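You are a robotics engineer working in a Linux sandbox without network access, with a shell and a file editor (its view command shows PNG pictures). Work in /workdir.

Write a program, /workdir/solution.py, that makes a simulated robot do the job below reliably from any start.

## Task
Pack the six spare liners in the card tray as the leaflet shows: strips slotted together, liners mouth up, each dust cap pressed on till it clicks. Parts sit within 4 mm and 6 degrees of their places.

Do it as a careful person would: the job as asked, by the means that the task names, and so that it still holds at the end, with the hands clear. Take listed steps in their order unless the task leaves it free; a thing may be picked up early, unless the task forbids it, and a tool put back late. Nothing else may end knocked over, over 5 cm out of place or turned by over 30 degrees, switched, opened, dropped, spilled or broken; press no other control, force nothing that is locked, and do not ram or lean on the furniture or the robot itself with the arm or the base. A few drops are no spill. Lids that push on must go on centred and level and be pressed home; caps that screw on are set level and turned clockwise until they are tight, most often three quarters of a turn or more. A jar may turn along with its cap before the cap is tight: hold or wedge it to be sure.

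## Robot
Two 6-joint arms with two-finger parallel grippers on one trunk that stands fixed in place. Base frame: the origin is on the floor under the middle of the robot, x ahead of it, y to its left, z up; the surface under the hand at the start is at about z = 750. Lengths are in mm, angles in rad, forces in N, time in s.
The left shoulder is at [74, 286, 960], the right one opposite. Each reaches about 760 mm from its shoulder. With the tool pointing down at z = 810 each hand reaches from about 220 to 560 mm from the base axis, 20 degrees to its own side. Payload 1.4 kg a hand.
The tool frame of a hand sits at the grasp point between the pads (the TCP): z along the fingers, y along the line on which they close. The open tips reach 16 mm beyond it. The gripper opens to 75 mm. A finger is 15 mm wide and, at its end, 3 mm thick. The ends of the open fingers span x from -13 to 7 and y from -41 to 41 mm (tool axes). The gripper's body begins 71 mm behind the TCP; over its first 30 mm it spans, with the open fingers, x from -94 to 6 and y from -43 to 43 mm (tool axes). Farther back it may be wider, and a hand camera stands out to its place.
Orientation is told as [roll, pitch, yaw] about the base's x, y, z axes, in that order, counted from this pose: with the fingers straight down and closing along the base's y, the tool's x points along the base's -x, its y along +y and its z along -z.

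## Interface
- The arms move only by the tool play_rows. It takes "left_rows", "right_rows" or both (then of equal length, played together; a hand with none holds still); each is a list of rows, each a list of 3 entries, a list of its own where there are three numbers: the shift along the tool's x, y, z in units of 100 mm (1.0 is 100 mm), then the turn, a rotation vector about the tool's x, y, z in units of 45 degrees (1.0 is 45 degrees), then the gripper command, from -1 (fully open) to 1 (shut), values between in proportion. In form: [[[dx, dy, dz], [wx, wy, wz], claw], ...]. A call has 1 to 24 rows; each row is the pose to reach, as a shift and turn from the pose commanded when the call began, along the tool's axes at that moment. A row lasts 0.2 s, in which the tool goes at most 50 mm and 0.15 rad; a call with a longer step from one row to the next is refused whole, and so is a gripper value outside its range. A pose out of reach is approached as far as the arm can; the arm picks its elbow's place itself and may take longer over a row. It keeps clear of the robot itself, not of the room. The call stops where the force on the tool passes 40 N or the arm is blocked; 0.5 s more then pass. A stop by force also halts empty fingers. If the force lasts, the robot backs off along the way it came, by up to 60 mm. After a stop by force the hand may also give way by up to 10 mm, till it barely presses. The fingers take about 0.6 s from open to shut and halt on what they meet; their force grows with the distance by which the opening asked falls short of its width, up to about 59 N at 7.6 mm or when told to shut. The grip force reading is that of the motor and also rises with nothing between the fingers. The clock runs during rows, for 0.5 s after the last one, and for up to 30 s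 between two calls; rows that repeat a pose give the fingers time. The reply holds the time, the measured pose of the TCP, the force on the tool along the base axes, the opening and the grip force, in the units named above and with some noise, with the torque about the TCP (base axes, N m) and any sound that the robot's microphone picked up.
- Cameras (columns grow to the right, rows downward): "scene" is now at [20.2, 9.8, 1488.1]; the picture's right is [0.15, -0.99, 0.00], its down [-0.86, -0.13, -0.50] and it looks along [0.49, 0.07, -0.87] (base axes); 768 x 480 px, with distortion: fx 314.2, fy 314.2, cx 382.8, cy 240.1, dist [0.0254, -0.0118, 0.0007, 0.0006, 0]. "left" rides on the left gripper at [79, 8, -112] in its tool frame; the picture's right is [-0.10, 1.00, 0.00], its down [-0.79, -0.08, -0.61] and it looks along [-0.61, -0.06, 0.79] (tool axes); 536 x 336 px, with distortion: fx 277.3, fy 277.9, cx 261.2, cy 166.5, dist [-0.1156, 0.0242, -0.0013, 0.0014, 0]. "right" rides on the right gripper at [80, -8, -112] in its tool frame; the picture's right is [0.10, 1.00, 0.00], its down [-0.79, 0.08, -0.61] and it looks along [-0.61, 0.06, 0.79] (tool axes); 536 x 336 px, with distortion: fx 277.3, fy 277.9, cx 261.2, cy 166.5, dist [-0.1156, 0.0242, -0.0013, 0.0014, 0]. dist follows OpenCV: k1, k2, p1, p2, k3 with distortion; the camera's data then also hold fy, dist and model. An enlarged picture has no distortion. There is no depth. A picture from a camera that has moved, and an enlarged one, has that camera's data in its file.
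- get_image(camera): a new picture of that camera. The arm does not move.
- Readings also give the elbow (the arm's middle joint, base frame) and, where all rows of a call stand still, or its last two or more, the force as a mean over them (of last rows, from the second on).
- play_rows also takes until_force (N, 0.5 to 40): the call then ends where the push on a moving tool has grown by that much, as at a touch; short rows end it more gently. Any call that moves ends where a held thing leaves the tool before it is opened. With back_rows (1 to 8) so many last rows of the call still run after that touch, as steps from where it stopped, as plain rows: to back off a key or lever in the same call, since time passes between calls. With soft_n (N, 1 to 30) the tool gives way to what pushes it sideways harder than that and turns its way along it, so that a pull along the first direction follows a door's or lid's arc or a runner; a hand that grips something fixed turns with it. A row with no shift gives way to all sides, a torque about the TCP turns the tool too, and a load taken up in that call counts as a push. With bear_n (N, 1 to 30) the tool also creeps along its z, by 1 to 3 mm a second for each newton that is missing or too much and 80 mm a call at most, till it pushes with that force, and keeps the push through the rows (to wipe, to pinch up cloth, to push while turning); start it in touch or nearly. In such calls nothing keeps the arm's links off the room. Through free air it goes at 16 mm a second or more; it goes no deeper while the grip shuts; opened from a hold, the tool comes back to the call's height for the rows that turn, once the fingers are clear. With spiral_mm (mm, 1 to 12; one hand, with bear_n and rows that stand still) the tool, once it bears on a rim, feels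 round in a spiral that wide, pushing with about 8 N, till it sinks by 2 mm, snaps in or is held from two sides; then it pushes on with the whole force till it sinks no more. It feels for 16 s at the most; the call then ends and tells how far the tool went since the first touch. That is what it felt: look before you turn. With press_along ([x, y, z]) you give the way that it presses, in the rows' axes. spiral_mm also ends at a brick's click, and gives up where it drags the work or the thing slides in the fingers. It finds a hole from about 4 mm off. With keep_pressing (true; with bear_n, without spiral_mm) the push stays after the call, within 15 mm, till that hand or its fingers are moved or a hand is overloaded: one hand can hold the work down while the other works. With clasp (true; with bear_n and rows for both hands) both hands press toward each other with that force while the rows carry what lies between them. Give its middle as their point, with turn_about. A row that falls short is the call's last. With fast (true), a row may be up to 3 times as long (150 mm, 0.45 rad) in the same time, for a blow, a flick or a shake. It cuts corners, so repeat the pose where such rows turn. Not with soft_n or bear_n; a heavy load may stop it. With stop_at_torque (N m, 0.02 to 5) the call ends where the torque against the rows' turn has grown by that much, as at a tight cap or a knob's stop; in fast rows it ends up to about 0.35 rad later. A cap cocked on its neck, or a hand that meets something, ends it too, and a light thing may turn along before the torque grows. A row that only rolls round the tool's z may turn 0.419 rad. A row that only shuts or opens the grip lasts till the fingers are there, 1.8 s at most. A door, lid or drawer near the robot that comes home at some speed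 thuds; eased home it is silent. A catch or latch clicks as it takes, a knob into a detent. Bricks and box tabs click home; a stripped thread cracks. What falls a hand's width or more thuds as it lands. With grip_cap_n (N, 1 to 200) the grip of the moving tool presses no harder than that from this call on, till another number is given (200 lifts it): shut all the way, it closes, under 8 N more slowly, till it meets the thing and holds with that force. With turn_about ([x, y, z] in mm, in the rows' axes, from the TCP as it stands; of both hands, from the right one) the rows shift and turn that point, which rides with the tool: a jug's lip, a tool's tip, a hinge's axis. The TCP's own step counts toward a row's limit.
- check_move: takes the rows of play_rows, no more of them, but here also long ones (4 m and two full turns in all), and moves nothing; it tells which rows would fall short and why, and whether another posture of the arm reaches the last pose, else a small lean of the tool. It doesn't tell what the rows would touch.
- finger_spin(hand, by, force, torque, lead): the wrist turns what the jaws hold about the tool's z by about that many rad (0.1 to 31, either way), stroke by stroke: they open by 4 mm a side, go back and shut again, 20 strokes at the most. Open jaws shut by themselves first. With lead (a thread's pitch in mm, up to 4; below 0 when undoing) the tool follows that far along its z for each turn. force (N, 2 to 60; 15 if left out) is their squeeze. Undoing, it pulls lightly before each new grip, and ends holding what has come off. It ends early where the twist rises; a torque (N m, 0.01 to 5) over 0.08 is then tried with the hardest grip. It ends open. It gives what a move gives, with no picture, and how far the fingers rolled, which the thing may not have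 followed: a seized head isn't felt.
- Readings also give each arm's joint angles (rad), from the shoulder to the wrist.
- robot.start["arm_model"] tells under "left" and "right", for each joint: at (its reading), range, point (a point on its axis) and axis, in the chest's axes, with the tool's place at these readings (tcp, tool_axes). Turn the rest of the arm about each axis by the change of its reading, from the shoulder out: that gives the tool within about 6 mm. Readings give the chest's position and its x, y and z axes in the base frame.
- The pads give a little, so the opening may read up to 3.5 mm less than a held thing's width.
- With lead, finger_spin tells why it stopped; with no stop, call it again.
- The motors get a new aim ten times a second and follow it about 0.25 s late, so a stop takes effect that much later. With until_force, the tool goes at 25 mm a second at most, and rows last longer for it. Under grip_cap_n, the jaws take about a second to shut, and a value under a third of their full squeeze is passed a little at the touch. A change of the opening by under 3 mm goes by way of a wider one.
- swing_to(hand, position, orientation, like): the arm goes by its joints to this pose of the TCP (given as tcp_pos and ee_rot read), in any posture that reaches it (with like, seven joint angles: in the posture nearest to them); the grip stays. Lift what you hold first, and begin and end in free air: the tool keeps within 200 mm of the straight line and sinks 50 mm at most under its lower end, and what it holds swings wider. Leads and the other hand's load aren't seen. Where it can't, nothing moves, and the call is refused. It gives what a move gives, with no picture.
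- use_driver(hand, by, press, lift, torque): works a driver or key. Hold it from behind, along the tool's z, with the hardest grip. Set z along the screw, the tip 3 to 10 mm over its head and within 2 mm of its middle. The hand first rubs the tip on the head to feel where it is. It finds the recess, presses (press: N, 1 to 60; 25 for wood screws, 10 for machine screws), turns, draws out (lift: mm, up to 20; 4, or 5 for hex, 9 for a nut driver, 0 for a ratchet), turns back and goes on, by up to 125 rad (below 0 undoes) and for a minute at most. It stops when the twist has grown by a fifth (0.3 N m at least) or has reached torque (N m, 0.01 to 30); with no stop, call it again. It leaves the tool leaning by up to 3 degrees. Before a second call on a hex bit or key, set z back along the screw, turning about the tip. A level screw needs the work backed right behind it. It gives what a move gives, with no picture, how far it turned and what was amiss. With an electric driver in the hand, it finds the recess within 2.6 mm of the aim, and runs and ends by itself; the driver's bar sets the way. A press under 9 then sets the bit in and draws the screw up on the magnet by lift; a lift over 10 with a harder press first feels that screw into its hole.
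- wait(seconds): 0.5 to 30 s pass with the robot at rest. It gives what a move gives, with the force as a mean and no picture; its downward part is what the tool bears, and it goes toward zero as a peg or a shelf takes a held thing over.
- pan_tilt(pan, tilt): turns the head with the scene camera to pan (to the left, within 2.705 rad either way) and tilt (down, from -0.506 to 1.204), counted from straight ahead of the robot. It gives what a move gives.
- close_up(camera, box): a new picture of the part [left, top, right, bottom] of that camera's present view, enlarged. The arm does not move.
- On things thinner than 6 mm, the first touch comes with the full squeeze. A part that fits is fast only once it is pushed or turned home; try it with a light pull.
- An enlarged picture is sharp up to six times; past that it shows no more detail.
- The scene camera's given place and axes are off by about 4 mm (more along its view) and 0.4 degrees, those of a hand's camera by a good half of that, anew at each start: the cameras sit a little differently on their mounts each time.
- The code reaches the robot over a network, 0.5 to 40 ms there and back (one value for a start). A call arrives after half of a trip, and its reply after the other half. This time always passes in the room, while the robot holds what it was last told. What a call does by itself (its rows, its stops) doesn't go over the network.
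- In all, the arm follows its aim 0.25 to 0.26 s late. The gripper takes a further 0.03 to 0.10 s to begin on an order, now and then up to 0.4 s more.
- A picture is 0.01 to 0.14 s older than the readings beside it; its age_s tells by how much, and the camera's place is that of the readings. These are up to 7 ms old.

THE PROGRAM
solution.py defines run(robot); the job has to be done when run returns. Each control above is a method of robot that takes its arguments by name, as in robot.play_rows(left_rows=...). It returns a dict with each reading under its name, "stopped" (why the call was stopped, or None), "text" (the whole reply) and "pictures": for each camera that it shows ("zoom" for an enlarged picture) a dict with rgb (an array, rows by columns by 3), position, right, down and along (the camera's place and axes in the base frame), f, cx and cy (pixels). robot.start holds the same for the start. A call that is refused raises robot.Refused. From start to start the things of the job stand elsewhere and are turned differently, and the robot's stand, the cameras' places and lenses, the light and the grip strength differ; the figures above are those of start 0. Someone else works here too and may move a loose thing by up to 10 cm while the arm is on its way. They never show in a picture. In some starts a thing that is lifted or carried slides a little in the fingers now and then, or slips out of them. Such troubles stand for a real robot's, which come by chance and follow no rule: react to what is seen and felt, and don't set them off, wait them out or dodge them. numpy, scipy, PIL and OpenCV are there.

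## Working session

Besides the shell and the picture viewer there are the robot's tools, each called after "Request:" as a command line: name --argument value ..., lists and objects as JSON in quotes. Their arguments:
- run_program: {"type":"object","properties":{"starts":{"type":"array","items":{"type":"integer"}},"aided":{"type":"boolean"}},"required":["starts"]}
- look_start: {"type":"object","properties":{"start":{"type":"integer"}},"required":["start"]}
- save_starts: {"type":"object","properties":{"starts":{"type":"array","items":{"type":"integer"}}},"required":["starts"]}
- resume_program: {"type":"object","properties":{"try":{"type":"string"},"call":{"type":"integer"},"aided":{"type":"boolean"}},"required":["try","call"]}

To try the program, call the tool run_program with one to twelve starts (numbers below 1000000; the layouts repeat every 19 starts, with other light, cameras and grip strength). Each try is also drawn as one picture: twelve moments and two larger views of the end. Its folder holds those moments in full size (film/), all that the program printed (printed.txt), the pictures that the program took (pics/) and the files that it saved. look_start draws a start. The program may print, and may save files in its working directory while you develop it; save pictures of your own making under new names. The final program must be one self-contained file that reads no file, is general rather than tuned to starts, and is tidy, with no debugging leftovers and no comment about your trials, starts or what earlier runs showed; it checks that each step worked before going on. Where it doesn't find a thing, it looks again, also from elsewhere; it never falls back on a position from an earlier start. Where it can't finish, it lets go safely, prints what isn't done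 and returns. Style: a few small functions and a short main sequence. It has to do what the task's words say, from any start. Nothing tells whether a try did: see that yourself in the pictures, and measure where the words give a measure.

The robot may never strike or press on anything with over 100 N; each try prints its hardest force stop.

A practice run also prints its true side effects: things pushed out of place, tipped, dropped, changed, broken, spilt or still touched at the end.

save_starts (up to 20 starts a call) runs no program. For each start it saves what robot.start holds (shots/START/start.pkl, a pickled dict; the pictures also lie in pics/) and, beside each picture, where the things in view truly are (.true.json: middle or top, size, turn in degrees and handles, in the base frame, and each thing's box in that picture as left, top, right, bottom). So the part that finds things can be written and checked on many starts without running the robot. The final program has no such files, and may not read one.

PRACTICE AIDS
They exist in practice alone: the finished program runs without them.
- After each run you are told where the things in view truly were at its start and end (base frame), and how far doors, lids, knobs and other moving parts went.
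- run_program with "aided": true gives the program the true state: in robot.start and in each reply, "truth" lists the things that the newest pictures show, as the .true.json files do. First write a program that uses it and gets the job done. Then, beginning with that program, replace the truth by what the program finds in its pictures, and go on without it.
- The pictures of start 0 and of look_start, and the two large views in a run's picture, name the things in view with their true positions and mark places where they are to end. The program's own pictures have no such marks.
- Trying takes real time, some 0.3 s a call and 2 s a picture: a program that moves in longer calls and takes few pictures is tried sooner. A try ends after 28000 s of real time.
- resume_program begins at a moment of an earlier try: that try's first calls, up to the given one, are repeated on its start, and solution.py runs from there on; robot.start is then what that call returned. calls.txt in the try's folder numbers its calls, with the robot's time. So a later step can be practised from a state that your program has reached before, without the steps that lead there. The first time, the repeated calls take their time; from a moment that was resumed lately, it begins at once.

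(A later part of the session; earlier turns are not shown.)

View /workdir/v/a.png

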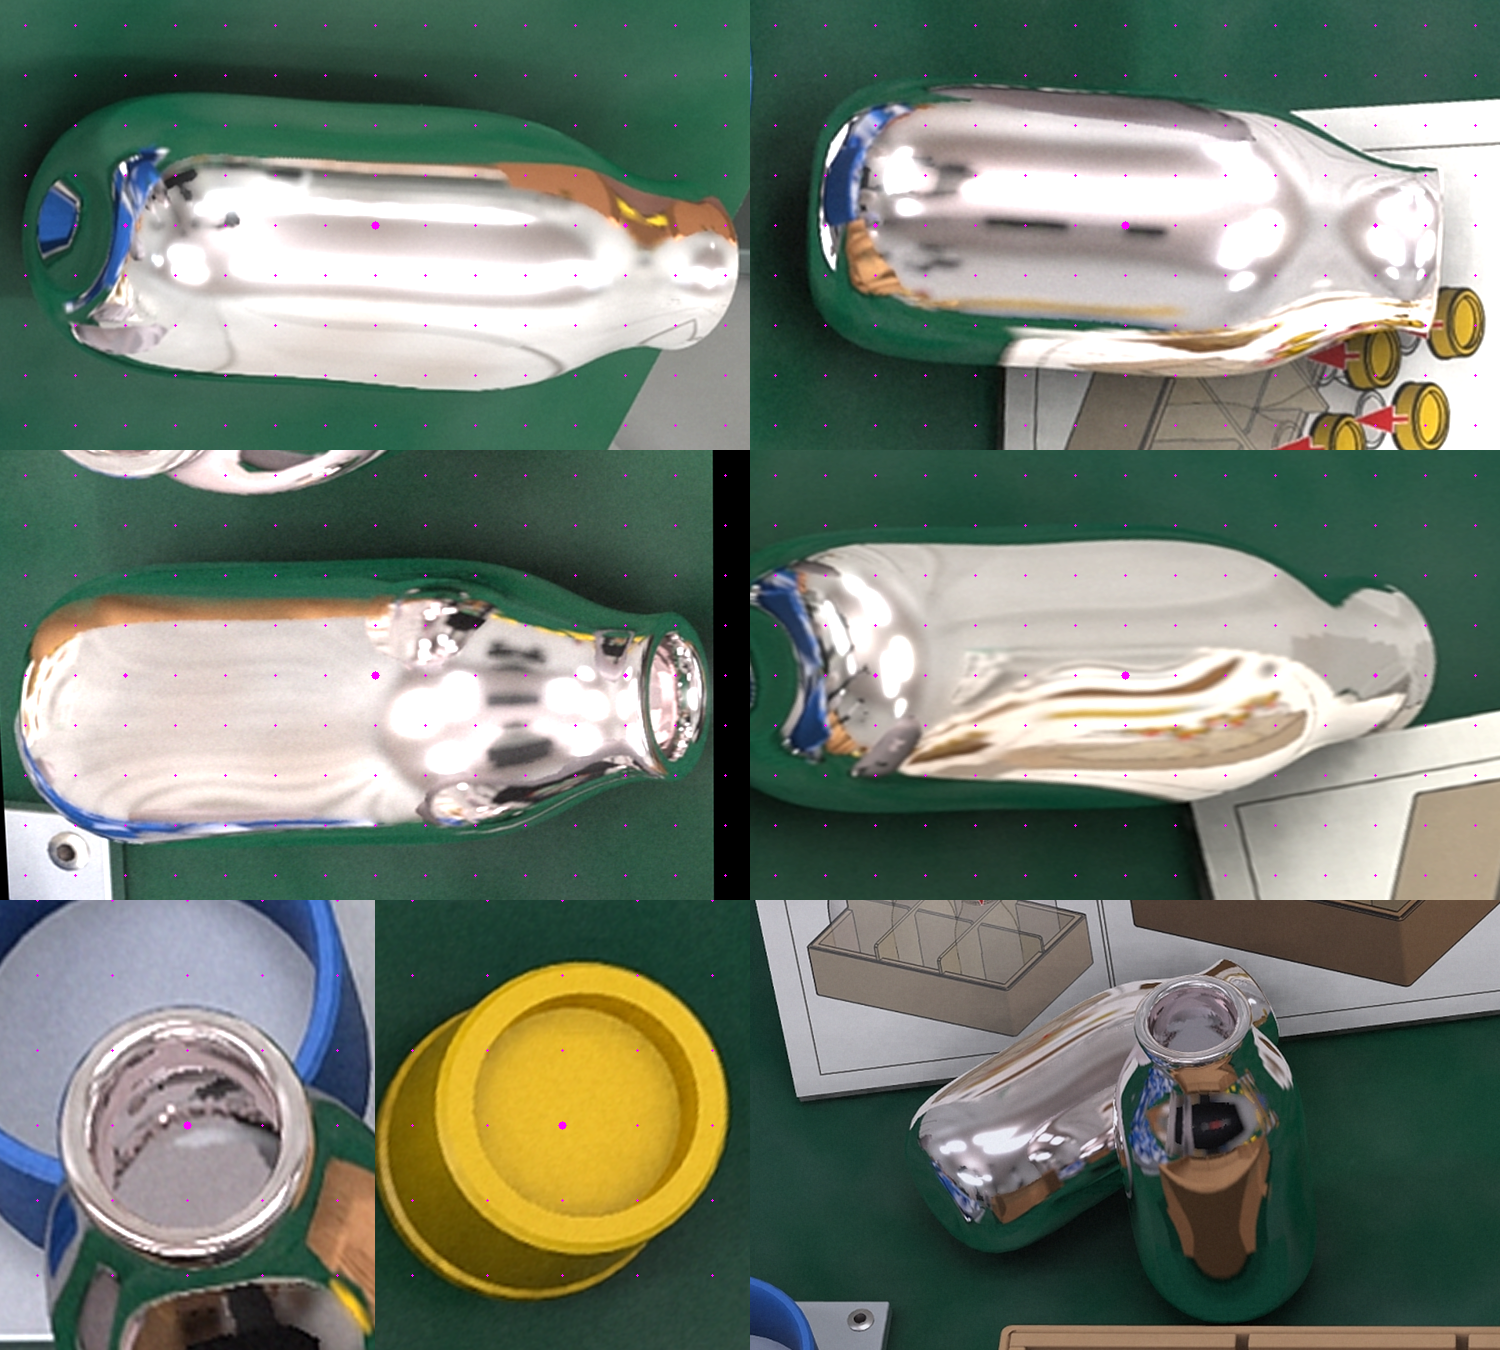

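```bash
cd /workdir && ls -la . src runs && cat build.py dev.py mont.py
```

```text
.:
total 96
drwxr-xr-x  9 agent agent  4096 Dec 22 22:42 .
drwxr-xr-x 22 root  root   4096 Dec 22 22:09 ..
drwxr-xr-x  2 agent agent  4096 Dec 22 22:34 __pycache__
-rw-r--r--  1 agent agent   124 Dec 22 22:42 build.py
-rw-r--r--  1 agent agent  1280 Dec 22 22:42 dev.py
-rw-r--r--  1 agent agent  4445 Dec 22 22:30 fit0.py
-rw-r--r--  1 agent agent  1379 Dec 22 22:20 kin.py
-rw-r--r--  1 agent agent   608 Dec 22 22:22 mont.py
drwxr-xr-x  2 agent agent  4096 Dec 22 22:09 pics
-rw-r--r--  1 agent agent 23159 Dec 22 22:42 prog.py
drwxr-xr-x 23 agent agent  4096 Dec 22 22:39 runs
drwxr-xr-x 21 agent agent  4096 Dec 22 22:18 shots
-rw-r--r--  1 agent agent  2421 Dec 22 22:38 solution.py
drwxr-xr-x  3 agent agent  4096 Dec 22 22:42 src
drwxr-xr-x  3 agent agent  4096 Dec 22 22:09 start0
drwxr-xr-x  2 agent agent  4096 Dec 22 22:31 v
-rw-r--r--  1 agent agent  1391 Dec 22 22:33 vis.py

runs:
total 92
drwxr-xr-x 23 agent agent 4096 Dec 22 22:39 .
drwxr-xr-x  9 agent agent 4096 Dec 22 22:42 ..
drwxr-xr-x  4 agent agent 4096 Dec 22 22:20 002_start0
drwxr-xr-x  4 agent agent 4096 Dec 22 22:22 003_start0
drwxr-xr-x  4 agent agent 4096 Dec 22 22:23 004_start10
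drwxr-xr-x  4 agent agent 4096 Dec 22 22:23 004_start11
drwxr-xr-x  4 agent agent 4096 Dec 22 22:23 004_start4
drwxr-xr-x  4 agent agent 4096 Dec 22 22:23 004_start5
drwxr-xr-x  4 agent agent 4096 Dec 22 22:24 004_start7
drwxr-xr-x  4 agent agent 4096 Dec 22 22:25 005_start12
drwxr-xr-x  4 agent agent 4096 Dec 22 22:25 005_start14
drwxr-xr-x  4 agent agent 4096 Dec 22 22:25 005_start15
drwxr-xr-x  4 agent agent 4096 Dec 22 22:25 005_start17
drwxr-xr-x  4 agent agent 4096 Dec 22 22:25 005_start18
drwxr-xr-x  4 agent agent 4096 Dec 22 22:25 005_start2
drwxr-xr-x  4 agent agent 4096 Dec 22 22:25 005_start9
drwxr-xr-x  4 agent agent 4096 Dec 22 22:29 006_start0
drwxr-xr-x  4 agent agent 4096 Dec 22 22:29 006_start13
drwxr-xr-x  4 agent agent 4096 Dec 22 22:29 006_start3
drwxr-xr-x  4 agent agent 4096 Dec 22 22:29 006_start8
drwxr-xr-x  4 agent agent 4096 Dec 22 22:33 007_start3
drwxr-xr-x  4 agent agent 4096 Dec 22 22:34 008_start3
drwxr-xr-x  4 agent agent 4096 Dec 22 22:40 009_start3

src:
total 44
drwxr-xr-x 3 agent agent 4096 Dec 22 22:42 .
drwxr-xr-x 9 agent agent 4096 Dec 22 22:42 ..
drwxr-xr-x 2 agent agent 4096 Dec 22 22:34 __pycache__
-rw-r--r-- 1 agent agent 4153 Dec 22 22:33 a_geometry.py
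-rw-r--r-- 1 agent agent 6845 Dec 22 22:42 b_things.py
-rw-r--r-- 1 agent agent 9559 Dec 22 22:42 c_vision.py
-rw-r--r-- 1 agent agent 2602 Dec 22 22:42 d_survey.py
import glob
s=''.join(open(f).read() for f in sorted(glob.glob('/workdir/src/*.py')))
open('/workdir/prog.py','w').write(s)
import sys,glob,json,pickle,time; sys.path.insert(0,'/workdir')
import prog; from prog import *; from mont import mont
np.set_printoptions(precision=1,suppress=True,linewidth=190)
def pic(f):
    p=json.load(open(f[:-4]+'.json')); p['rgb']=cv2.imread(f)[...,::-1].copy(); return p
def survey_data(s):
    d=glob.glob(f'/workdir/runs/00[45]_start{s}')[0]
    t=[pic(f) for f in sorted(glob.glob(d+'/pics/*zoom.png'))[:6]]
    return View(mosaic(t),camera_pose(t[0])),pickle.load(open(d+'/truth.pkl','rb'))
def draw(im,view,thing,col=(255,0,255),others=(),outline=None,k=1):
    e=visible_outline(view,thing,others,outline)
    if len(e):
        for u in view.project(carry(thing.pose,e[:,:3])): cv2.circle(im,tuple(((np.clip(u,-999,9999)+.5)*k*16-8).astype(int)),12,col,-1,cv2.LINE_AA,4)
def rect(v,o,ex,ey,w,h,s,gain=1.3):
    A,B=np.meshgrid(np.arange(-w*s,w*s)/s,np.arange(-h*s,h*s)/s)
    im=np.clip(sample(v.rgb,v.project(np.array(o)+A[...,None]*np.array(ex)+B[...,None]*np.array(ey)))[...,::-1]*float(gain),0,255).astype(np.uint8).copy()
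    for x in range(-w//10*10,w,10):
        for y in range(-h//10*10,h,10): cv2.circle(im,(int((x+w)*s),int((y+h)*s)),4 if x==y==0 else 2 if x%50==0 and y%50==0 else 0,(255,0,255),-1)
    return im
SURV=(2,4,5,7,9,10,11,12,14,15,17,18)
import sys, cv2, numpy as np
def mont(out, files, cols=2, scale=1.0):
    ims=[cv2.imread(f) if isinstance(f,str) else f for f in files]
    h=max(i.shape[0] for i in ims); w=max(i.shape[1] for i in ims)
    rows=(len(ims)+cols-1)//cols
    m=np.zeros((rows*h,cols*w,3),np.uint8)
    for k,i in enumerate(ims): m[k//cols*h:k//cols*h+i.shape[0],k%cols*w:k%cols*w+i.shape[1]]=i
    if scale!=1: m=cv2.resize(m,None,fx=scale,fy=scale,interpolation=cv2.INTER_AREA if scale<1 else cv2.INTER_CUBIC)
    cv2.imwrite(out,m)
if __name__=='__main__': mont(sys.argv[1],sys.argv[4:],int(sys.argv[2]),float(sys.argv[3]))
```

```bash
cd /workdir && cat src/a_geometry.py src/b_things.py
```

```text
"""Packs six glass liners in the card tray: strips first, then the liners, then the dust caps.

Lengths are in mm and angles in rad. A pose is a 4 x 4 matrix in the base frame; most functions
take whole arrays of poses. Every part's frame lies at the middle of its underside, z up.
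"""
import itertools

import cv2
import numpy as np
from scipy.optimize import least_squares
from scipy.spatial.transform import Rotation

DEG = np.pi / 180
X, Y, Z = np.eye(3)
BENCH = 750.0


class Trouble(Exception):
    """A step did not work out; the message says what was seen or felt."""


# ---------------------------------------------------------------- poses

def shift(*offset):
    """The pose shifted by a vector, or by x, y and z."""
    offset = np.asarray(offset[0] if len(offset) == 1 else np.stack(np.broadcast_arrays(*offset), -1), float)
    out = np.tile(np.eye(4), offset.shape[:-1] + (1, 1))
    out[..., :3, 3] = offset
    return out


def turn(axis, angle=1.0):
    """The pose turned by the rotation vector axis * angle."""
    vector = np.asarray(axis, float) * np.asarray(angle, float)[..., None]
    out = shift(vector * 0)
    out[..., :3, :3] = Rotation.from_rotvec(vector.reshape(-1, 3)).as_matrix().reshape(vector.shape + (3,))
    return out


def nudge(step):
    """The pose of six numbers: a shift and a rotation vector."""
    step = np.asarray(step, float)
    return shift(step[..., :3]) @ turn(step[..., 3:])


def as_step(pose):
    return np.r_[pose[:3, 3], Rotation.from_matrix(pose[:3, :3]).as_rotvec()]


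def inverse(pose):
    return np.linalg.inv(pose)


def origin(pose):
    return pose[..., :3, 3]


def carry(pose, points):
    """Points given in the pose's frame, in the frame around it."""
    moved = np.asarray(points, float) @ np.swapaxes(pose[..., :3, :3], -1, -2)
    return moved + (origin(pose) if np.ndim(points) == 1 or pose.ndim == 2 else origin(pose)[..., None, :])


def length(vectors):
    return np.linalg.norm(vectors, axis=-1)


def unit(vectors):
    return vectors / (length(vectors)[..., None] + 1e-12)


def heading(vector):
    return np.arctan2(vector[..., 1], vector[..., 0])


def tilt(pose):
    return np.arccos(np.clip(pose[..., 2, 2], -1, 1))


def grid(*ranges):
    """One flat array for each range, together holding all their combinations."""
    return [a.ravel() for a in np.meshgrid(*ranges, indexing="ij")]


# ---------------------------------------------------------------- kinematics

# Joints are counted from the pose with the upper arm upright and the hand straight ahead, alike for both arms.
JOINT_AXES = np.array([Z, Y, Y, Y, Z, X])
LINKS = np.array([[0, 0, 0], [20, 0, 0], [0, 0, 264], [245, 0, 60], [74, 0, 0], [0, 0, 0.0]])
WRIST_TO_TOOL = shift(166.3, 0, -44) @ turn(Y, 90 * DEG)
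JOINT_LOW = np.array([-2.5, -1.53, -1.2, -1.53, -1.3, -2.05])
JOINT_HIGH = np.array([2.5, 2.05, 1.48, 1.53, 1.3, 2.05])
DOWN = turn(Y, np.pi)


def joint_frames(base, joints):
    """The frames of the six joints, followed by that of the tool."""
    frames = [shift(base)]
    for i in range(6):
        frames.append(frames[-1] @ shift(LINKS[i]) @ turn(JOINT_AXES[i], joints[..., i]))
    return frames[1:] + [frames[-1] @ WRIST_TO_TOOL]


def solve_joints(base, tool):
    """The elbow-up joint angles of tool poses; NaN where the arm is too short."""
    hand = tool @ inverse(WRIST_TO_TOOL)
    pan = heading(origin(hand) - base)
    hand = turn(Z, -pan) @ shift(-base) @ hand
    pitch = np.arctan2(-hand[..., 2, 0], hand[..., 0, 0])
    swing = np.arcsin(np.clip(hand[..., 1, 0], -1, 1))
    roll = np.arctan2(-hand[..., 1, 2], hand[..., 1, 1])
    out = hand[..., 0, 3] - LINKS[1, 0] - LINKS[4, 0] * np.cos(pitch)
    up = hand[..., 2, 3] + LINKS[4, 0] * np.sin(pitch)
    upper, fore = length(LINKS[2:4])
    with np.errstate(invalid="ignore"):
        bend = np.arccos((out ** 2 + up ** 2 - upper ** 2 - fore ** 2) / (2 * upper * fore))
    shoulder = np.arctan2(out, up) - np.arctan2(fore * np.sin(bend), upper + fore * np.cos(bend))
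    elbow = bend - np.arctan2(LINKS[3, 0], LINKS[3, 2])
    return np.stack([pan, shoulder, elbow, pitch - shoulder - elbow, swing, roll], -1)


# ---------------------------------------------------------------- the things and their shapes

LINER_HEIGHT, LINER_RADIUS, LIP_RADIUS = 125.0, 28.5, 16.5
CAP_HEIGHT, CAP_RADIUS = 15.0, 20.0
STRIP_HEIGHT, TRAY_HEIGHT, CARD, CELL = 66.0, 54.0, 3.0, 65.0
PLATE, RING_PITCH = 6.0, 82.0
STRIP_LENGTH = {"long strip": 200.0, "short strip": 135.0}

# Round things as (height, radius) pairs, the others as boxes of (low corner, high corner).
PROFILES = {
    "liner": np.array([(0, 15), (0.6, 18), (2, 21), (3.7, 23.4), (6, 25.5), (9.5, 27.4), (15, 28.5), (78, 28.5),
                       (84, 27.9), (90, 26.5), (98, 23.5), (108, 19), (116, 16), (120, 15.7), (125, 16.5)]),
    "cap": np.array([(0, 20), (15, 19.3)]),
}
BOXES = {
    "tray": [((-104, -71.5, 0), (-96, 71.5, 54)), ((96, -71.5, 0), (104, 71.5, 54)),
             ((-104, -71.5, 0), (104, -63.5, 54)), ((-104, 63.5, 0), (104, 71.5, 54))],
    "long strip": [((-100, -1.5, 0), (100, 1.5, 66))],
    "short strip": [((-67.5, -1.5, 0), (67.5, 1.5, 66))],
    "holder": [((-60, -78, 0), (60, 78, 6)), ((-44, -54, 0), (44, 54, 26))],
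    "rack": [((-128, -87, 0), (128, 87, 6)), ((-118, -77, 0), (118, 77, 36))],
    "leaflet": [((-210, 0, 0), (210, 30, 300))],
    "clutter": [((-600, -300, 0), (600, 0, 300))],
}


class Thing:
    def __init__(self, kind, pose):
        self.kind, self.pose = kind, pose

    def distance(self, points):
        """How far points are from its surface; below zero inside."""
        local = carry(inverse(self.pose), points)
        if self.kind in PROFILES:
            heights, radii = PROFILES[self.kind].T
            sideways = np.hypot(local[..., 0], local[..., 1]) - np.interp(local[..., 2], heights, radii)
            gaps = [np.stack([sideways, np.abs(local[..., 2] - heights[-1] / 2) - heights[-1] / 2], -1)]
        else:
            gaps = [np.maximum(low - local, local - high) for low, high in np.array(BOXES[self.kind])]
        return np.min([length(np.maximum(gap, 0)) + np.minimum(gap.max(-1), 0) for gap in gaps], 0)

    def hides(self, eye, points, margin):
        """Which points it covers as seen from the eye, when grown by the margin."""
        eye, points = carry(inverse(self.pose), eye), carry(inverse(self.pose), points)
        rays = eye - points + 1e-9
        if self.kind in PROFILES:
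            heights, radii = PROFILES[self.kind].T
            levels = np.linspace(0, heights[-1], 26)[:, None]
            share = (levels - points[:, 2]) / rays[:, 2]
            off_axis = length(points[:, :2] + share[..., None] * rays[:, :2])
            return ((share > 0) & (share < 1) & (off_axis < np.interp(levels, heights, radii) + margin)).any(0)
        corners = np.array(BOXES[self.kind]) + [[-margin], [margin]]
        share = (corners[:, :, None] - points) / rays
        return (np.maximum(share.min(1).max(-1), 0) < np.minimum(share.max(1).min(-1), 1)).any(0)


# An outline is a row for each sample of an edge: its point, its direction, and the way to
# its brighter side (zero where either side may be the brighter).

def straight(start, end, bright=(0, 0, 0), step=4.0, trim=2.5):
    start, end = np.asarray(start, float), np.asarray(end, float)
    size, along = length(end - start), unit(end - start)
    points = start + np.linspace(trim, size - trim, max(2, int(size / step)))[:, None] * along
    return np.hstack([points, np.tile(np.r_[along, bright], (len(points), 1))])


def circle(radius, height, bright_outside, count=48, centre=(0, 0, 0)):
    out = carry(turn(Z, np.arange(count) * 2 * np.pi / count), X)
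    return np.hstack([out * radius + Z * height + centre, np.cross(Z, out), out * bright_outside])


def moved_outline(pose, edges):
    return np.hstack([carry(pose, edges[:, :3]), edges[:, 3:6] @ pose[:3, :3].T, edges[:, 6:] @ pose[:3, :3].T])


def tray_outline(eye):
    edges, top = [], Z * TRAY_HEIGHT
    for out, along, inner, half, grooves in ((X, Y, 96, 63.5, [0]), (Y, X, 63.5, 96, [-CELL / 2, CELL / 2])):
        for side in (out, -out):
            wall, face = side * inner, side * (inner + 8)
            if eye @ side < inner + 8:
                rim = face - side * 0.3 + Z * (TRAY_HEIGHT - 0.3)
                edges.append(straight(rim - along * (half + 6), rim + along * (half + 6), -side))
            else:
                edges.append(straight(face - along * (half + 6) + Z / 2, face + along * (half + 6) + Z / 2, Z))
            stops = [-half, *grooves, half]
            inside_seen = eye @ side < inner - 10
            for a, b in zip(stops, stops[1:]):
                edges.append(straight(wall + along * a + top, wall + along * b + top, side * inside_seen, trim=4))
            for at, way in itertools.product(grooves if inside_seen else [], (along, -along)):
                foot = wall + along * at + way * 1.9
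                edges.append(straight(foot + Z * 6, foot + top, way))
    return np.vstack(edges)


def strip_outline(kind, eye):
    half, top = STRIP_LENGTH[kind] / 2, Z * STRIP_HEIGHT
    near = Y * np.sign(eye[1]) * CARD / 2
    spans = [(-half, -37), (-28, 28), (37, half)] if kind == "long strip" else [(-half, half)]
    edges = [straight(X * a + face + top, X * b + face + top, -face, 3.0, 4) for a, b in spans for face in (near, -near)]
    for end in (X * half, -X * half):
        for face in (near, -near) if eye @ unit(end) > half else (near,):
            edges.append(straight(end + face, end + face + top, step=3.0, trim=4))
    if abs(eye[1]) > CARD:
        edges.append(straight(near - X * half, near + X * half, step=3.0, trim=4))
    return np.vstack(edges)


HOLDER_SLOTS = [("short strip", shift(0, -45, PLATE)), ("short strip", shift(0, 0, PLATE)),
                ("long strip", shift(0, 45, PLATE))]
RINGS = np.array([(x * RING_PITCH, y * RING_PITCH / 2, 0) for x in (-1, 0, 1) for y in (-1, 1)])


def holder_outline(eye):
    """The three strips as they stand in their holder."""
    edges = np.vstack([moved_outline(at, strip_outline(kind, eye - origin(at))) for kind, at in HOLDER_SLOTS])
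    return edges[~np.any([Thing(kind, at).hides(eye, edges[:, :3], -0.3) for kind, at in HOLDER_SLOTS], 0)]


def rack_outline(eye):
    return np.vstack([circle(radius, 36, 0, 24, centre) for centre in RINGS for radius in (32, 36)])


def cap_outline(eye):
    foot, inner = circle(CAP_RADIUS, 0.4, -1), circle(14.7, CAP_HEIGHT, 1)
    facing = foot[:, :2] @ unit(eye[:2])
    return np.vstack([circle(19.2, CAP_HEIGHT - 0.2, -1), foot[facing > 6], inner[facing < -6]])


def lip_outline(eye):
    return circle(LIP_RADIUS, LINER_HEIGHT - 1, 0, 72)


OUTLINES = {"tray": tray_outline, "holder": holder_outline, "rack": rack_outline, "cap": cap_outline,
            "liner": lip_outline, "long strip": lambda eye: strip_outline("long strip", eye),
            "short strip": lambda eye: strip_outline("short strip", eye)}
```

```bash
cd /workdir && cat src/c_vision.py src/d_survey.py /tmp/a.py; cat solution.py
```

```text
# ---------------------------------------------------------------- pictures

EDGE_BINS = 16


class View:
    """A picture with the pose and the lens of its camera."""

    def __init__(self, picture, pose):
        self.rgb, self.pose, self.eye = picture["rgb"], pose, origin(pose)
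        self.focal = np.array([picture["f"], picture.get("fy", picture["f"])])
        self.centre = np.array([picture["cx"], picture["cy"]])
        self.dist = np.array(picture.get("dist", np.zeros(5)), float)
        self.smooth = cv2.GaussianBlur(self.rgb.astype(np.float32), (0, 0), 1.0)
        self.blind = np.zeros(self.rgb.shape[:2], np.uint8)
        self._edge_maps = None

    def project(self, points):
        local = (np.asarray(points, float) - self.eye) @ self.pose[:3, :3]
        depth = np.maximum(local[..., 2], 1.0)
        x, y = local[..., 0] / depth, local[..., 1] / depth
        k1, k2, p1, p2, k3 = self.dist
        r = np.minimum(x * x + y * y, 4.0)
        gain = 1 + r * (k1 + r * (k2 + r * k3))
        bent = [x * gain + 2 * p1 * x * y + p2 * (r + 2 * x * x), y * gain + 2 * p2 * x * y + p1 * (r + 2 * y * y)]
        return np.stack(bent, -1) * self.focal + self.centre

    def on_plane(self, pixels, height):
        """Where the rays of pixels meet a level plane."""
        flat = ((np.asarray(pixels, float) - self.centre) / self.focal).reshape(-1, 1, 2)
        flat = cv2.undistortPoints(flat, np.eye(3), self.dist)[:, 0]
        rays = np.c_[flat, np.ones(len(flat))] @ self.pose[:3, :3].T
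        return (self.eye + rays * (height - self.eye[2]) / rays[:, 2:]).reshape(np.shape(pixels)[:-1] + (3,))

    def shows(self, points):
        return sample(1 - self.blind, self.project(points)) > 0

    def colour(self, name):
        """The mask of one of the colours that the things have."""
        r, g, b = np.moveaxis(self.smooth + 6, -1, 0)
        tests = {"green": lambda: (g > 1.16 * r) & (g > 0.93 * b),
                 "blue": lambda: (b > 1.5 * r) & (b > 1.2 * g),
                 "yellow": lambda: (g > 2.1 * b) & (r > g) & (r > 50),
                 "brown": lambda: (r > 1.12 * g) & (r > 1.35 * b) & (g < 2.1 * b),
                 "grey": lambda: (np.maximum(r, b) < 1.3 * g) & (g < 1.16 * r) & (g < 1.3 * b)}
        return tests[name]().astype(np.float32)

    def edge_maps(self):
        """For each direction of brightening, every pixel's distance to the nearest such edge."""
        if self._edge_maps is None:
            level = np.log(self.smooth + 30)
            dx, dy = cv2.Sobel(level, -1, 1, 0), cv2.Sobel(level, -1, 0, 1)
            best = (dx * dx + dy * dy).argmax(-1)[..., None]
            gx, gy = (np.take_along_axis(d, best, -1)[..., 0] for d in (dx, dy))
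            sign = np.where(gx * dx[..., 0] + gy * dy[..., 0] < 0, -1000, 1000)
            floor = max(70, 2200 * np.median(np.hypot(gx, gy)))
            edge = cv2.Canny((gx * sign).astype(np.int16), (gy * sign).astype(np.int16), floor, 1.8 * floor, L2gradient=True)
            bins = np.arctan2(gy * sign, gx * sign) * EDGE_BINS / (2 * np.pi)
            self._edge_maps = np.empty((EDGE_BINS,) + edge.shape, np.uint8)
            for i in range(EDGE_BINS):
                other = (edge == 0) | (np.abs((bins - i + EDGE_BINS / 2) % EDGE_BINS - EDGE_BINS / 2) > 1)
                self._edge_maps[i] = np.minimum(cv2.distanceTransform(other.astype(np.uint8), cv2.DIST_L2, 3) * 4, 255)
        return self._edge_maps

    def edge_gaps(self, pixels, normals, signed):
        """The distance from each pixel to an edge that runs the expected way."""
        maps = self.edge_maps()
        u = np.clip(pixels[..., 0] + 0.5, 0, maps.shape[2] - 1).astype(int)
        v = np.clip(pixels[..., 1] + 0.5, 0, maps.shape[1] - 1).astype(int)
        bins = np.round(heading(normals) * EDGE_BINS / (2 * np.pi)).astype(int)
        opposite = bins + np.where(signed, 0, EDGE_BINS // 2)
        return np.minimum(maps[bins % EDGE_BINS, v, u], maps[opposite % EDGE_BINS, v, u]) / 4

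    def edge_offsets(self, pixels, normals, signed, reach):
        """How far along each normal the edge truly lies, and whether there is one."""
        steps = np.arange(-reach - 0.5, reach + 0.6, 0.125)
        profile = sample(self.smooth, pixels[:, None] + steps[:, None] * normals[:, None])
        slope, steps = profile[:, 8:] - profile[:, :-8], steps[4:-4]
        strength = length(slope) * ((slope[..., 0] > 0) | ~signed[:, None]) / (profile.mean((1, 2)) + 30)[:, None]
        strength = cv2.GaussianBlur(strength, (0, 1), 3, borderType=cv2.BORDER_REPLICATE)
        peaks = strength[:, 1:-1] * (strength[:, 1:-1] >= np.maximum(strength[:, 2:], strength[:, :-2]))
        best = (peaks * np.exp(-(steps[1:-1] / reach) ** 2)).argmax(1)
        return steps[1:-1][best], peaks[np.arange(len(best)), best] > 0.02


def sample(image, pixels):
    """The image's values at pixels; zero outside of it."""
    flat = np.clip(pixels, -9, 9999).reshape(-1, 2).astype(np.float32)
    padded = np.resize(flat, (len(flat) // 1000 + 1, 1000, 2))
    values = cv2.remap(image, padded, None, cv2.INTER_LINEAR).reshape((-1,) + image.shape[2:])
    return values[:len(flat)].reshape(np.shape(pixels)[:-1] + image.shape[2:])


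# ---------------------------------------------------------------- fitting outlines to pictures

def spread(*sigmas):
    """The covariance of a pose from three sigmas in mm and three in degrees."""
    return np.diag((np.array(sigmas) * [1, 1, 1, DEG, DEG, DEG]) ** 2 + 1e-12)


def transfer(covariance, pose):
    """The covariance of a frame's nudges as nudges of a frame in which the first has this pose."""
    rotation = pose[:3, :3]
    adjoint = np.block([[rotation, np.cross(origin(pose), rotation.T).T], [0 * rotation, rotation]])
    return adjoint @ covariance @ adjoint.T


def visible_outline(view, thing, others=(), outline=None):
    edges = (outline or OUTLINES[thing.kind])(carry(inverse(thing.pose), view.eye))
    points = carry(thing.pose, edges[:, :3])
    seen = view.shows(points)
    for other in others:
        seen &= ~other.hides(view.eye, points, 1.5)
    if thing.kind in ("tray", "holder"):
        seen &= ~thing.hides(view.eye, points, -0.8)
    return edges[seen]


def drawn(view, pose, edges):
    """An outline's pixels, its normals toward the brighter side, and where that side is known."""
    pixels = view.project(carry(pose, edges[:, :3]))
    along, bright = (view.project(carry(pose, edges[:, :3] + 0.2 * edges[:, k:k + 3])) - pixels for k in (3, 6))
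    normals = unit(along[..., ::-1] * [1, -1])
    return pixels, normals * np.where((normals * bright).sum(-1) < 0, -1, 1)[..., None], edges[:, 6:].any(1)


def pixel_slopes(view, pose, points):
    """How the points' pixels move with each of the six nudges of the pose."""
    pixels = view.project(carry(pose @ nudge(np.vstack([np.zeros(6), np.eye(6) * 1e-4])), points))
    return (pixels[1:] - pixels[0]) * 1e4


def rough_fit(view, pose, edges, covariance):
    """Searches the poses that the covariance allows for the one whose outline lies nearest to edges."""
    random = np.random.default_rng(0)
    root = np.linalg.cholesky(covariance)
    edges = edges[::len(edges) // 130 + 1]
    tries, width = random.normal(size=(3000, 6)), 1.0
    tries[0] = 0
    sway = np.median(length(length(np.tensordot(root.T, pixel_slopes(view, pose, edges[:, :3]), 1)).T))
    _, normals, signed = drawn(view, pose, edges)
    while True:
        limit = np.clip(0.4 * sway * width, 2.5, 12)
        pixels = view.project(carry(pose @ nudge(tries @ root.T), edges[:, :3]))
        cost = np.minimum(view.edge_gaps(pixels, normals, signed) / limit, 1).mean(1) + 0.003 * (tries ** 2).sum(1)
        best = tries[np.argsort(cost)[:30]]
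        if sway * width < 1.5:
            return pose @ nudge(root @ best[0])
        width *= 0.6
        fresh = random.multivariate_normal(np.zeros(6), np.cov(best.T) / 2 + np.eye(6) * (0.1 * width) ** 2, 900)
        tries = np.vstack([best, np.repeat(best, 30, 0) + fresh])


class Fit:
    """A thing's pose from a picture, with its information matrix and the share of its outline that was found."""

    def __init__(self, view, thing, covariance, others=(), outline=None):
        self.pose, self.support, self.count, self.information = thing.pose, 0.0, 0, np.zeros((6, 6))
        edges = visible_outline(view, thing, others, outline)
        if len(edges) >= 12:
            self.pose = rough_fit(view, thing.pose, edges, covariance)
            edges = visible_outline(view, Thing(thing.kind, self.pose), others, outline)
        if len(edges) >= 12:
            for reach in (4, 3, 2.5, 2, 2):
                self.refine(view, edges, thing.pose, np.linalg.inv(covariance), reach)

    def refine(self, view, edges, expected, prior, reach):
        pixels, normals, signed = drawn(view, self.pose, edges)
        offsets, found = view.edge_offsets(pixels, normals, signed, reach)
        slopes = (pixel_slopes(view, self.pose, edges[:, :3]) * normals).sum(-1).T
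        drift, step = as_step(inverse(expected) @ self.pose), np.zeros(6)
        for _ in range(4):
            weights = found / (1 + ((offsets - slopes @ step) / (0.25 * reach)) ** 2)
            self.information = slopes.T @ (slopes * weights[:, None])
            step = np.linalg.solve(self.information + prior, slopes.T @ (weights * offsets) - prior @ drift)
        self.pose = self.pose @ nudge(step)
        self.count = int((found & (np.abs(offsets - slopes @ step) < 1.2)).sum())
        self.support = self.count / len(edges)


# ---------------------------------------------------------------- finding things in a wide view

FLAT = spread(8, 8, 3, 0.3, 0.3, 4)


def camera_pose(picture):
    pose = shift(picture["position"])
    pose[:3, :3] = Rotation.from_matrix(np.array([picture[k] for k in ("right", "down", "along")]).T).as_matrix()
    return pose


def mosaic(tiles):
    """Joins enlarged pictures of one camera into a single picture."""
    focal = min(tile["f"] for tile in tiles)
    spans = [(np.array([[0, 0], tile["rgb"].shape[1::-1]]) - [tile["cx"], tile["cy"]]) * focal / tile["f"] for tile in tiles]
    low, high = np.min(spans, (0, 1)), np.max(spans, (0, 1))
    rgb = np.zeros((int(high[1] - low[1]), int(high[0] - low[0]), 3), np.uint8)
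    for tile, span in zip(tiles, spans):
        warp = np.c_[np.eye(2) * focal / tile["f"], span[0] - low]
        cv2.warpAffine(np.ascontiguousarray(tile["rgb"]), warp, rgb.shape[1::-1], rgb, cv2.INTER_CUBIC, cv2.BORDER_TRANSPARENT)
    return {"rgb": rgb, "f": focal, "cx": -low[0], "cy": -low[1]}


def blobs(mask, least):
    """The pixels of each connected patch of a mask, the largest first."""
    count, labels, stats, _ = cv2.connectedComponentsWithStats(mask.astype(np.uint8))
    large = [i for i in np.argsort(-stats[:, cv2.CC_STAT_AREA]) if i and stats[i, cv2.CC_STAT_AREA] >= least]
    return [np.argwhere(labels == i)[:, ::-1] for i in large]


def opened(mask, size):
    return cv2.morphologyEx(mask, cv2.MORPH_OPEN, cv2.getStructuringElement(cv2.MORPH_ELLIPSE, (size, size)))


def bench_points(height, step):
    """A grid of points over all that the arms can reach."""
    return np.stack(np.meshgrid(np.arange(180, 820, step), np.arange(-620, 740, step), [height], indexing="ij"), -1)[:, :, 0]


def find_fixture(view, kind, colour, height, turns):
    """The best match for a large thing's outline among the places that have its colour."""
    points = bench_points(BENCH + height, 7.0)
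    share = cv2.blur(sample(view.colour(colour), view.project(points)), (13, 13))
    places = points[share > 0.4 * share.max()] - Z * height
    matches = []
    for angle in turns:
        edges = OUTLINES[kind](carry(turn(Z, -angle), view.eye - places.mean(0)))
        poses = shift(places) @ turn(Z, angle)
        cost = np.minimum(view.edge_gaps(*drawn(view, poses, edges[::len(edges) // 60])), 9).mean(1)
        matches += [(cost[i], poses[i]) for i in np.argsort(cost)[:2]]
    matches.sort(key=lambda match: match[0])
    best = max((Fit(view, Thing(kind, pose), FLAT) for _, pose in matches[:4]), key=lambda fit: fit.support)
    return best
from dev import *
ims=[]
for s in SURV:
    v,T=survey_data(s); t0=time.time(); im=v.rgb[...,::-1].copy(); out=[]
    for kind,col,h,turns in (('tray','brown',40,np.arange(0,180,5)),('holder','brown',50,np.arange(-110,-69,5)),('rack','blue',25,np.arange(-110,-69,5))):
        f=find_fixture(v,kind,col,h,turns*DEG); draw(im,v,Thing(kind,f.pose)); out.append(f'{kind} {origin(f.pose)} {heading(f.pose[:3,0])/DEG:.1f} {f.support:.2f}')
        if s==15 and kind=='rack': ims+=[rect(v,origin(f.pose)+Z*h,-Y,-X,150,110,2.6) for h in (6,36)]
        if s==15 and kind=='holder': ims+=[rect(v,origin(f.pose)+Z*6,-Y,-X,150,110,2.6),np.vstack([rect(v,origin(f.pose)-X*53,-Y,-Z,75,30,5.2)])]
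    print(s,[t['centre'][:2] for t in T if 'tray' in t['name']],*out,round(time.time()-t0,1))
mont('v/a.png',ims,2)
import numpy as np, cv2, pickle, time, os, sys
sys.path.insert(0,'/workdir')
from vis import *
from src.a_geometry import *
def eul(R): return Rot.from_matrix(R@DOWN[:3,:3]).as_euler('xyz')
def poses(cpos):
    p=np.array([400,150,1100.])
    y=unit(cpos-p); z=np.array([0.1,1,0.]); z-=y*(y@z); z=unit(z)
    for a,g in ((0,-1),(0,1),(-np.pi/2,1),(-np.pi/2,-1),(np.pi/2,1),(np.pi/2,-1),(np.pi,-1),(np.pi,1)):
        R=np.array([np.cross(y,z),y,z]).T@rotv([0,0,a]); T=shift(p); T[:3,:3]=R
        q=solve_joints(np.array([60,-300,960.]),T)
        if np.all(q>JOINT_LOW) and np.all(q<JOINT_HIGH): yield a,g,p,R
def run(robot):
    park=lambda s,g: robot.swing_to(hand=s,position=[100,600*g,1050],orientation=[0,-0.5,1.4*g])
    park('left',1); park('right',-1); B=np.array([60,-300,960.]); T=shift(100,-600,1050); T[:3,:3]=rpy([0,-.5,-1.4]); q0=solve_joints(B,T)
    r=robot.pan_tilt(pan=0.0,tilt=0.95)
    c=View(robot.get_image(camera='scene')['pictures']['scene']); out=[]
    def zoom(p,w):
        u,v=c.project(p); h=w*480/768
        return robot.close_up(camera='scene',box=[u-w/2,v-h/2,u+w/2,v+h/2])['pictures']['zoom']
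    for a,g,p,R in poses(c.pos):
        T=shift(p); T[:3,:3]=R; q1=solve_joints(B,T); Q=np.linspace(q0,q1,49); q0=q1
        for k in (0,24):
            F=joint_frames(B,Q[k:k+25])[-1]; S=[as_step(inverse(F[0])@f) for f in F[1:]]
            r=robot.play_rows(right_rows=[[(x[:3]/100).tolist(),(x[3:]/(45*DEG)).tolist(),g] for x in S]); print(r['stopped'],r['right_tcp_pos'],end=' ')
        r=robot.play_rows(right_rows=[[[0,0,0],[0,0,0],g]])
        out.append((a,g,r,zoom(p-R[:,2]*50-R[:,0]*10,190),robot.close_up(camera='right',box=[0,0,536,336])['pictures']['zoom']))
    pickle.dump(out,open('data.pkl','wb'))
    print([(o[0],o[1],o[2]['right_gripper_width'],o[2]['right_finger_force'],o[4]['rgb'].shape,o[4]['f']) for o in out])
if __name__=='__main__':
    print([x[:2] for x in poses(np.array([27,0,1495.]))])
    d=pickle.load(open('runs/006_start3/data.pkl','rb')); E=[]
    for o in d['obs']:
        s=o['side']; g=1 if s=='right' else -1; T=shift(o['r'][s+'_tcp_pos']); T[:3,:3]=rpy(o['r'][s+'_ee_rot'])
        q=(np.array(o['r'][s+'_joint angles'])[[0,1,3,4,5,6]]-[0,0,np.pi/2,0,np.pi/2,0])*[g,1,1,1,-g,g]
        b=np.array([60,-300*g,960.]); E.append(np.r_[(solve_joints(b,T)-q)/DEG,origin(joint_frames(b,q)[-1]-T)])
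    print(np.mean(E,0).round(2),np.std(E,0).round(2))
```

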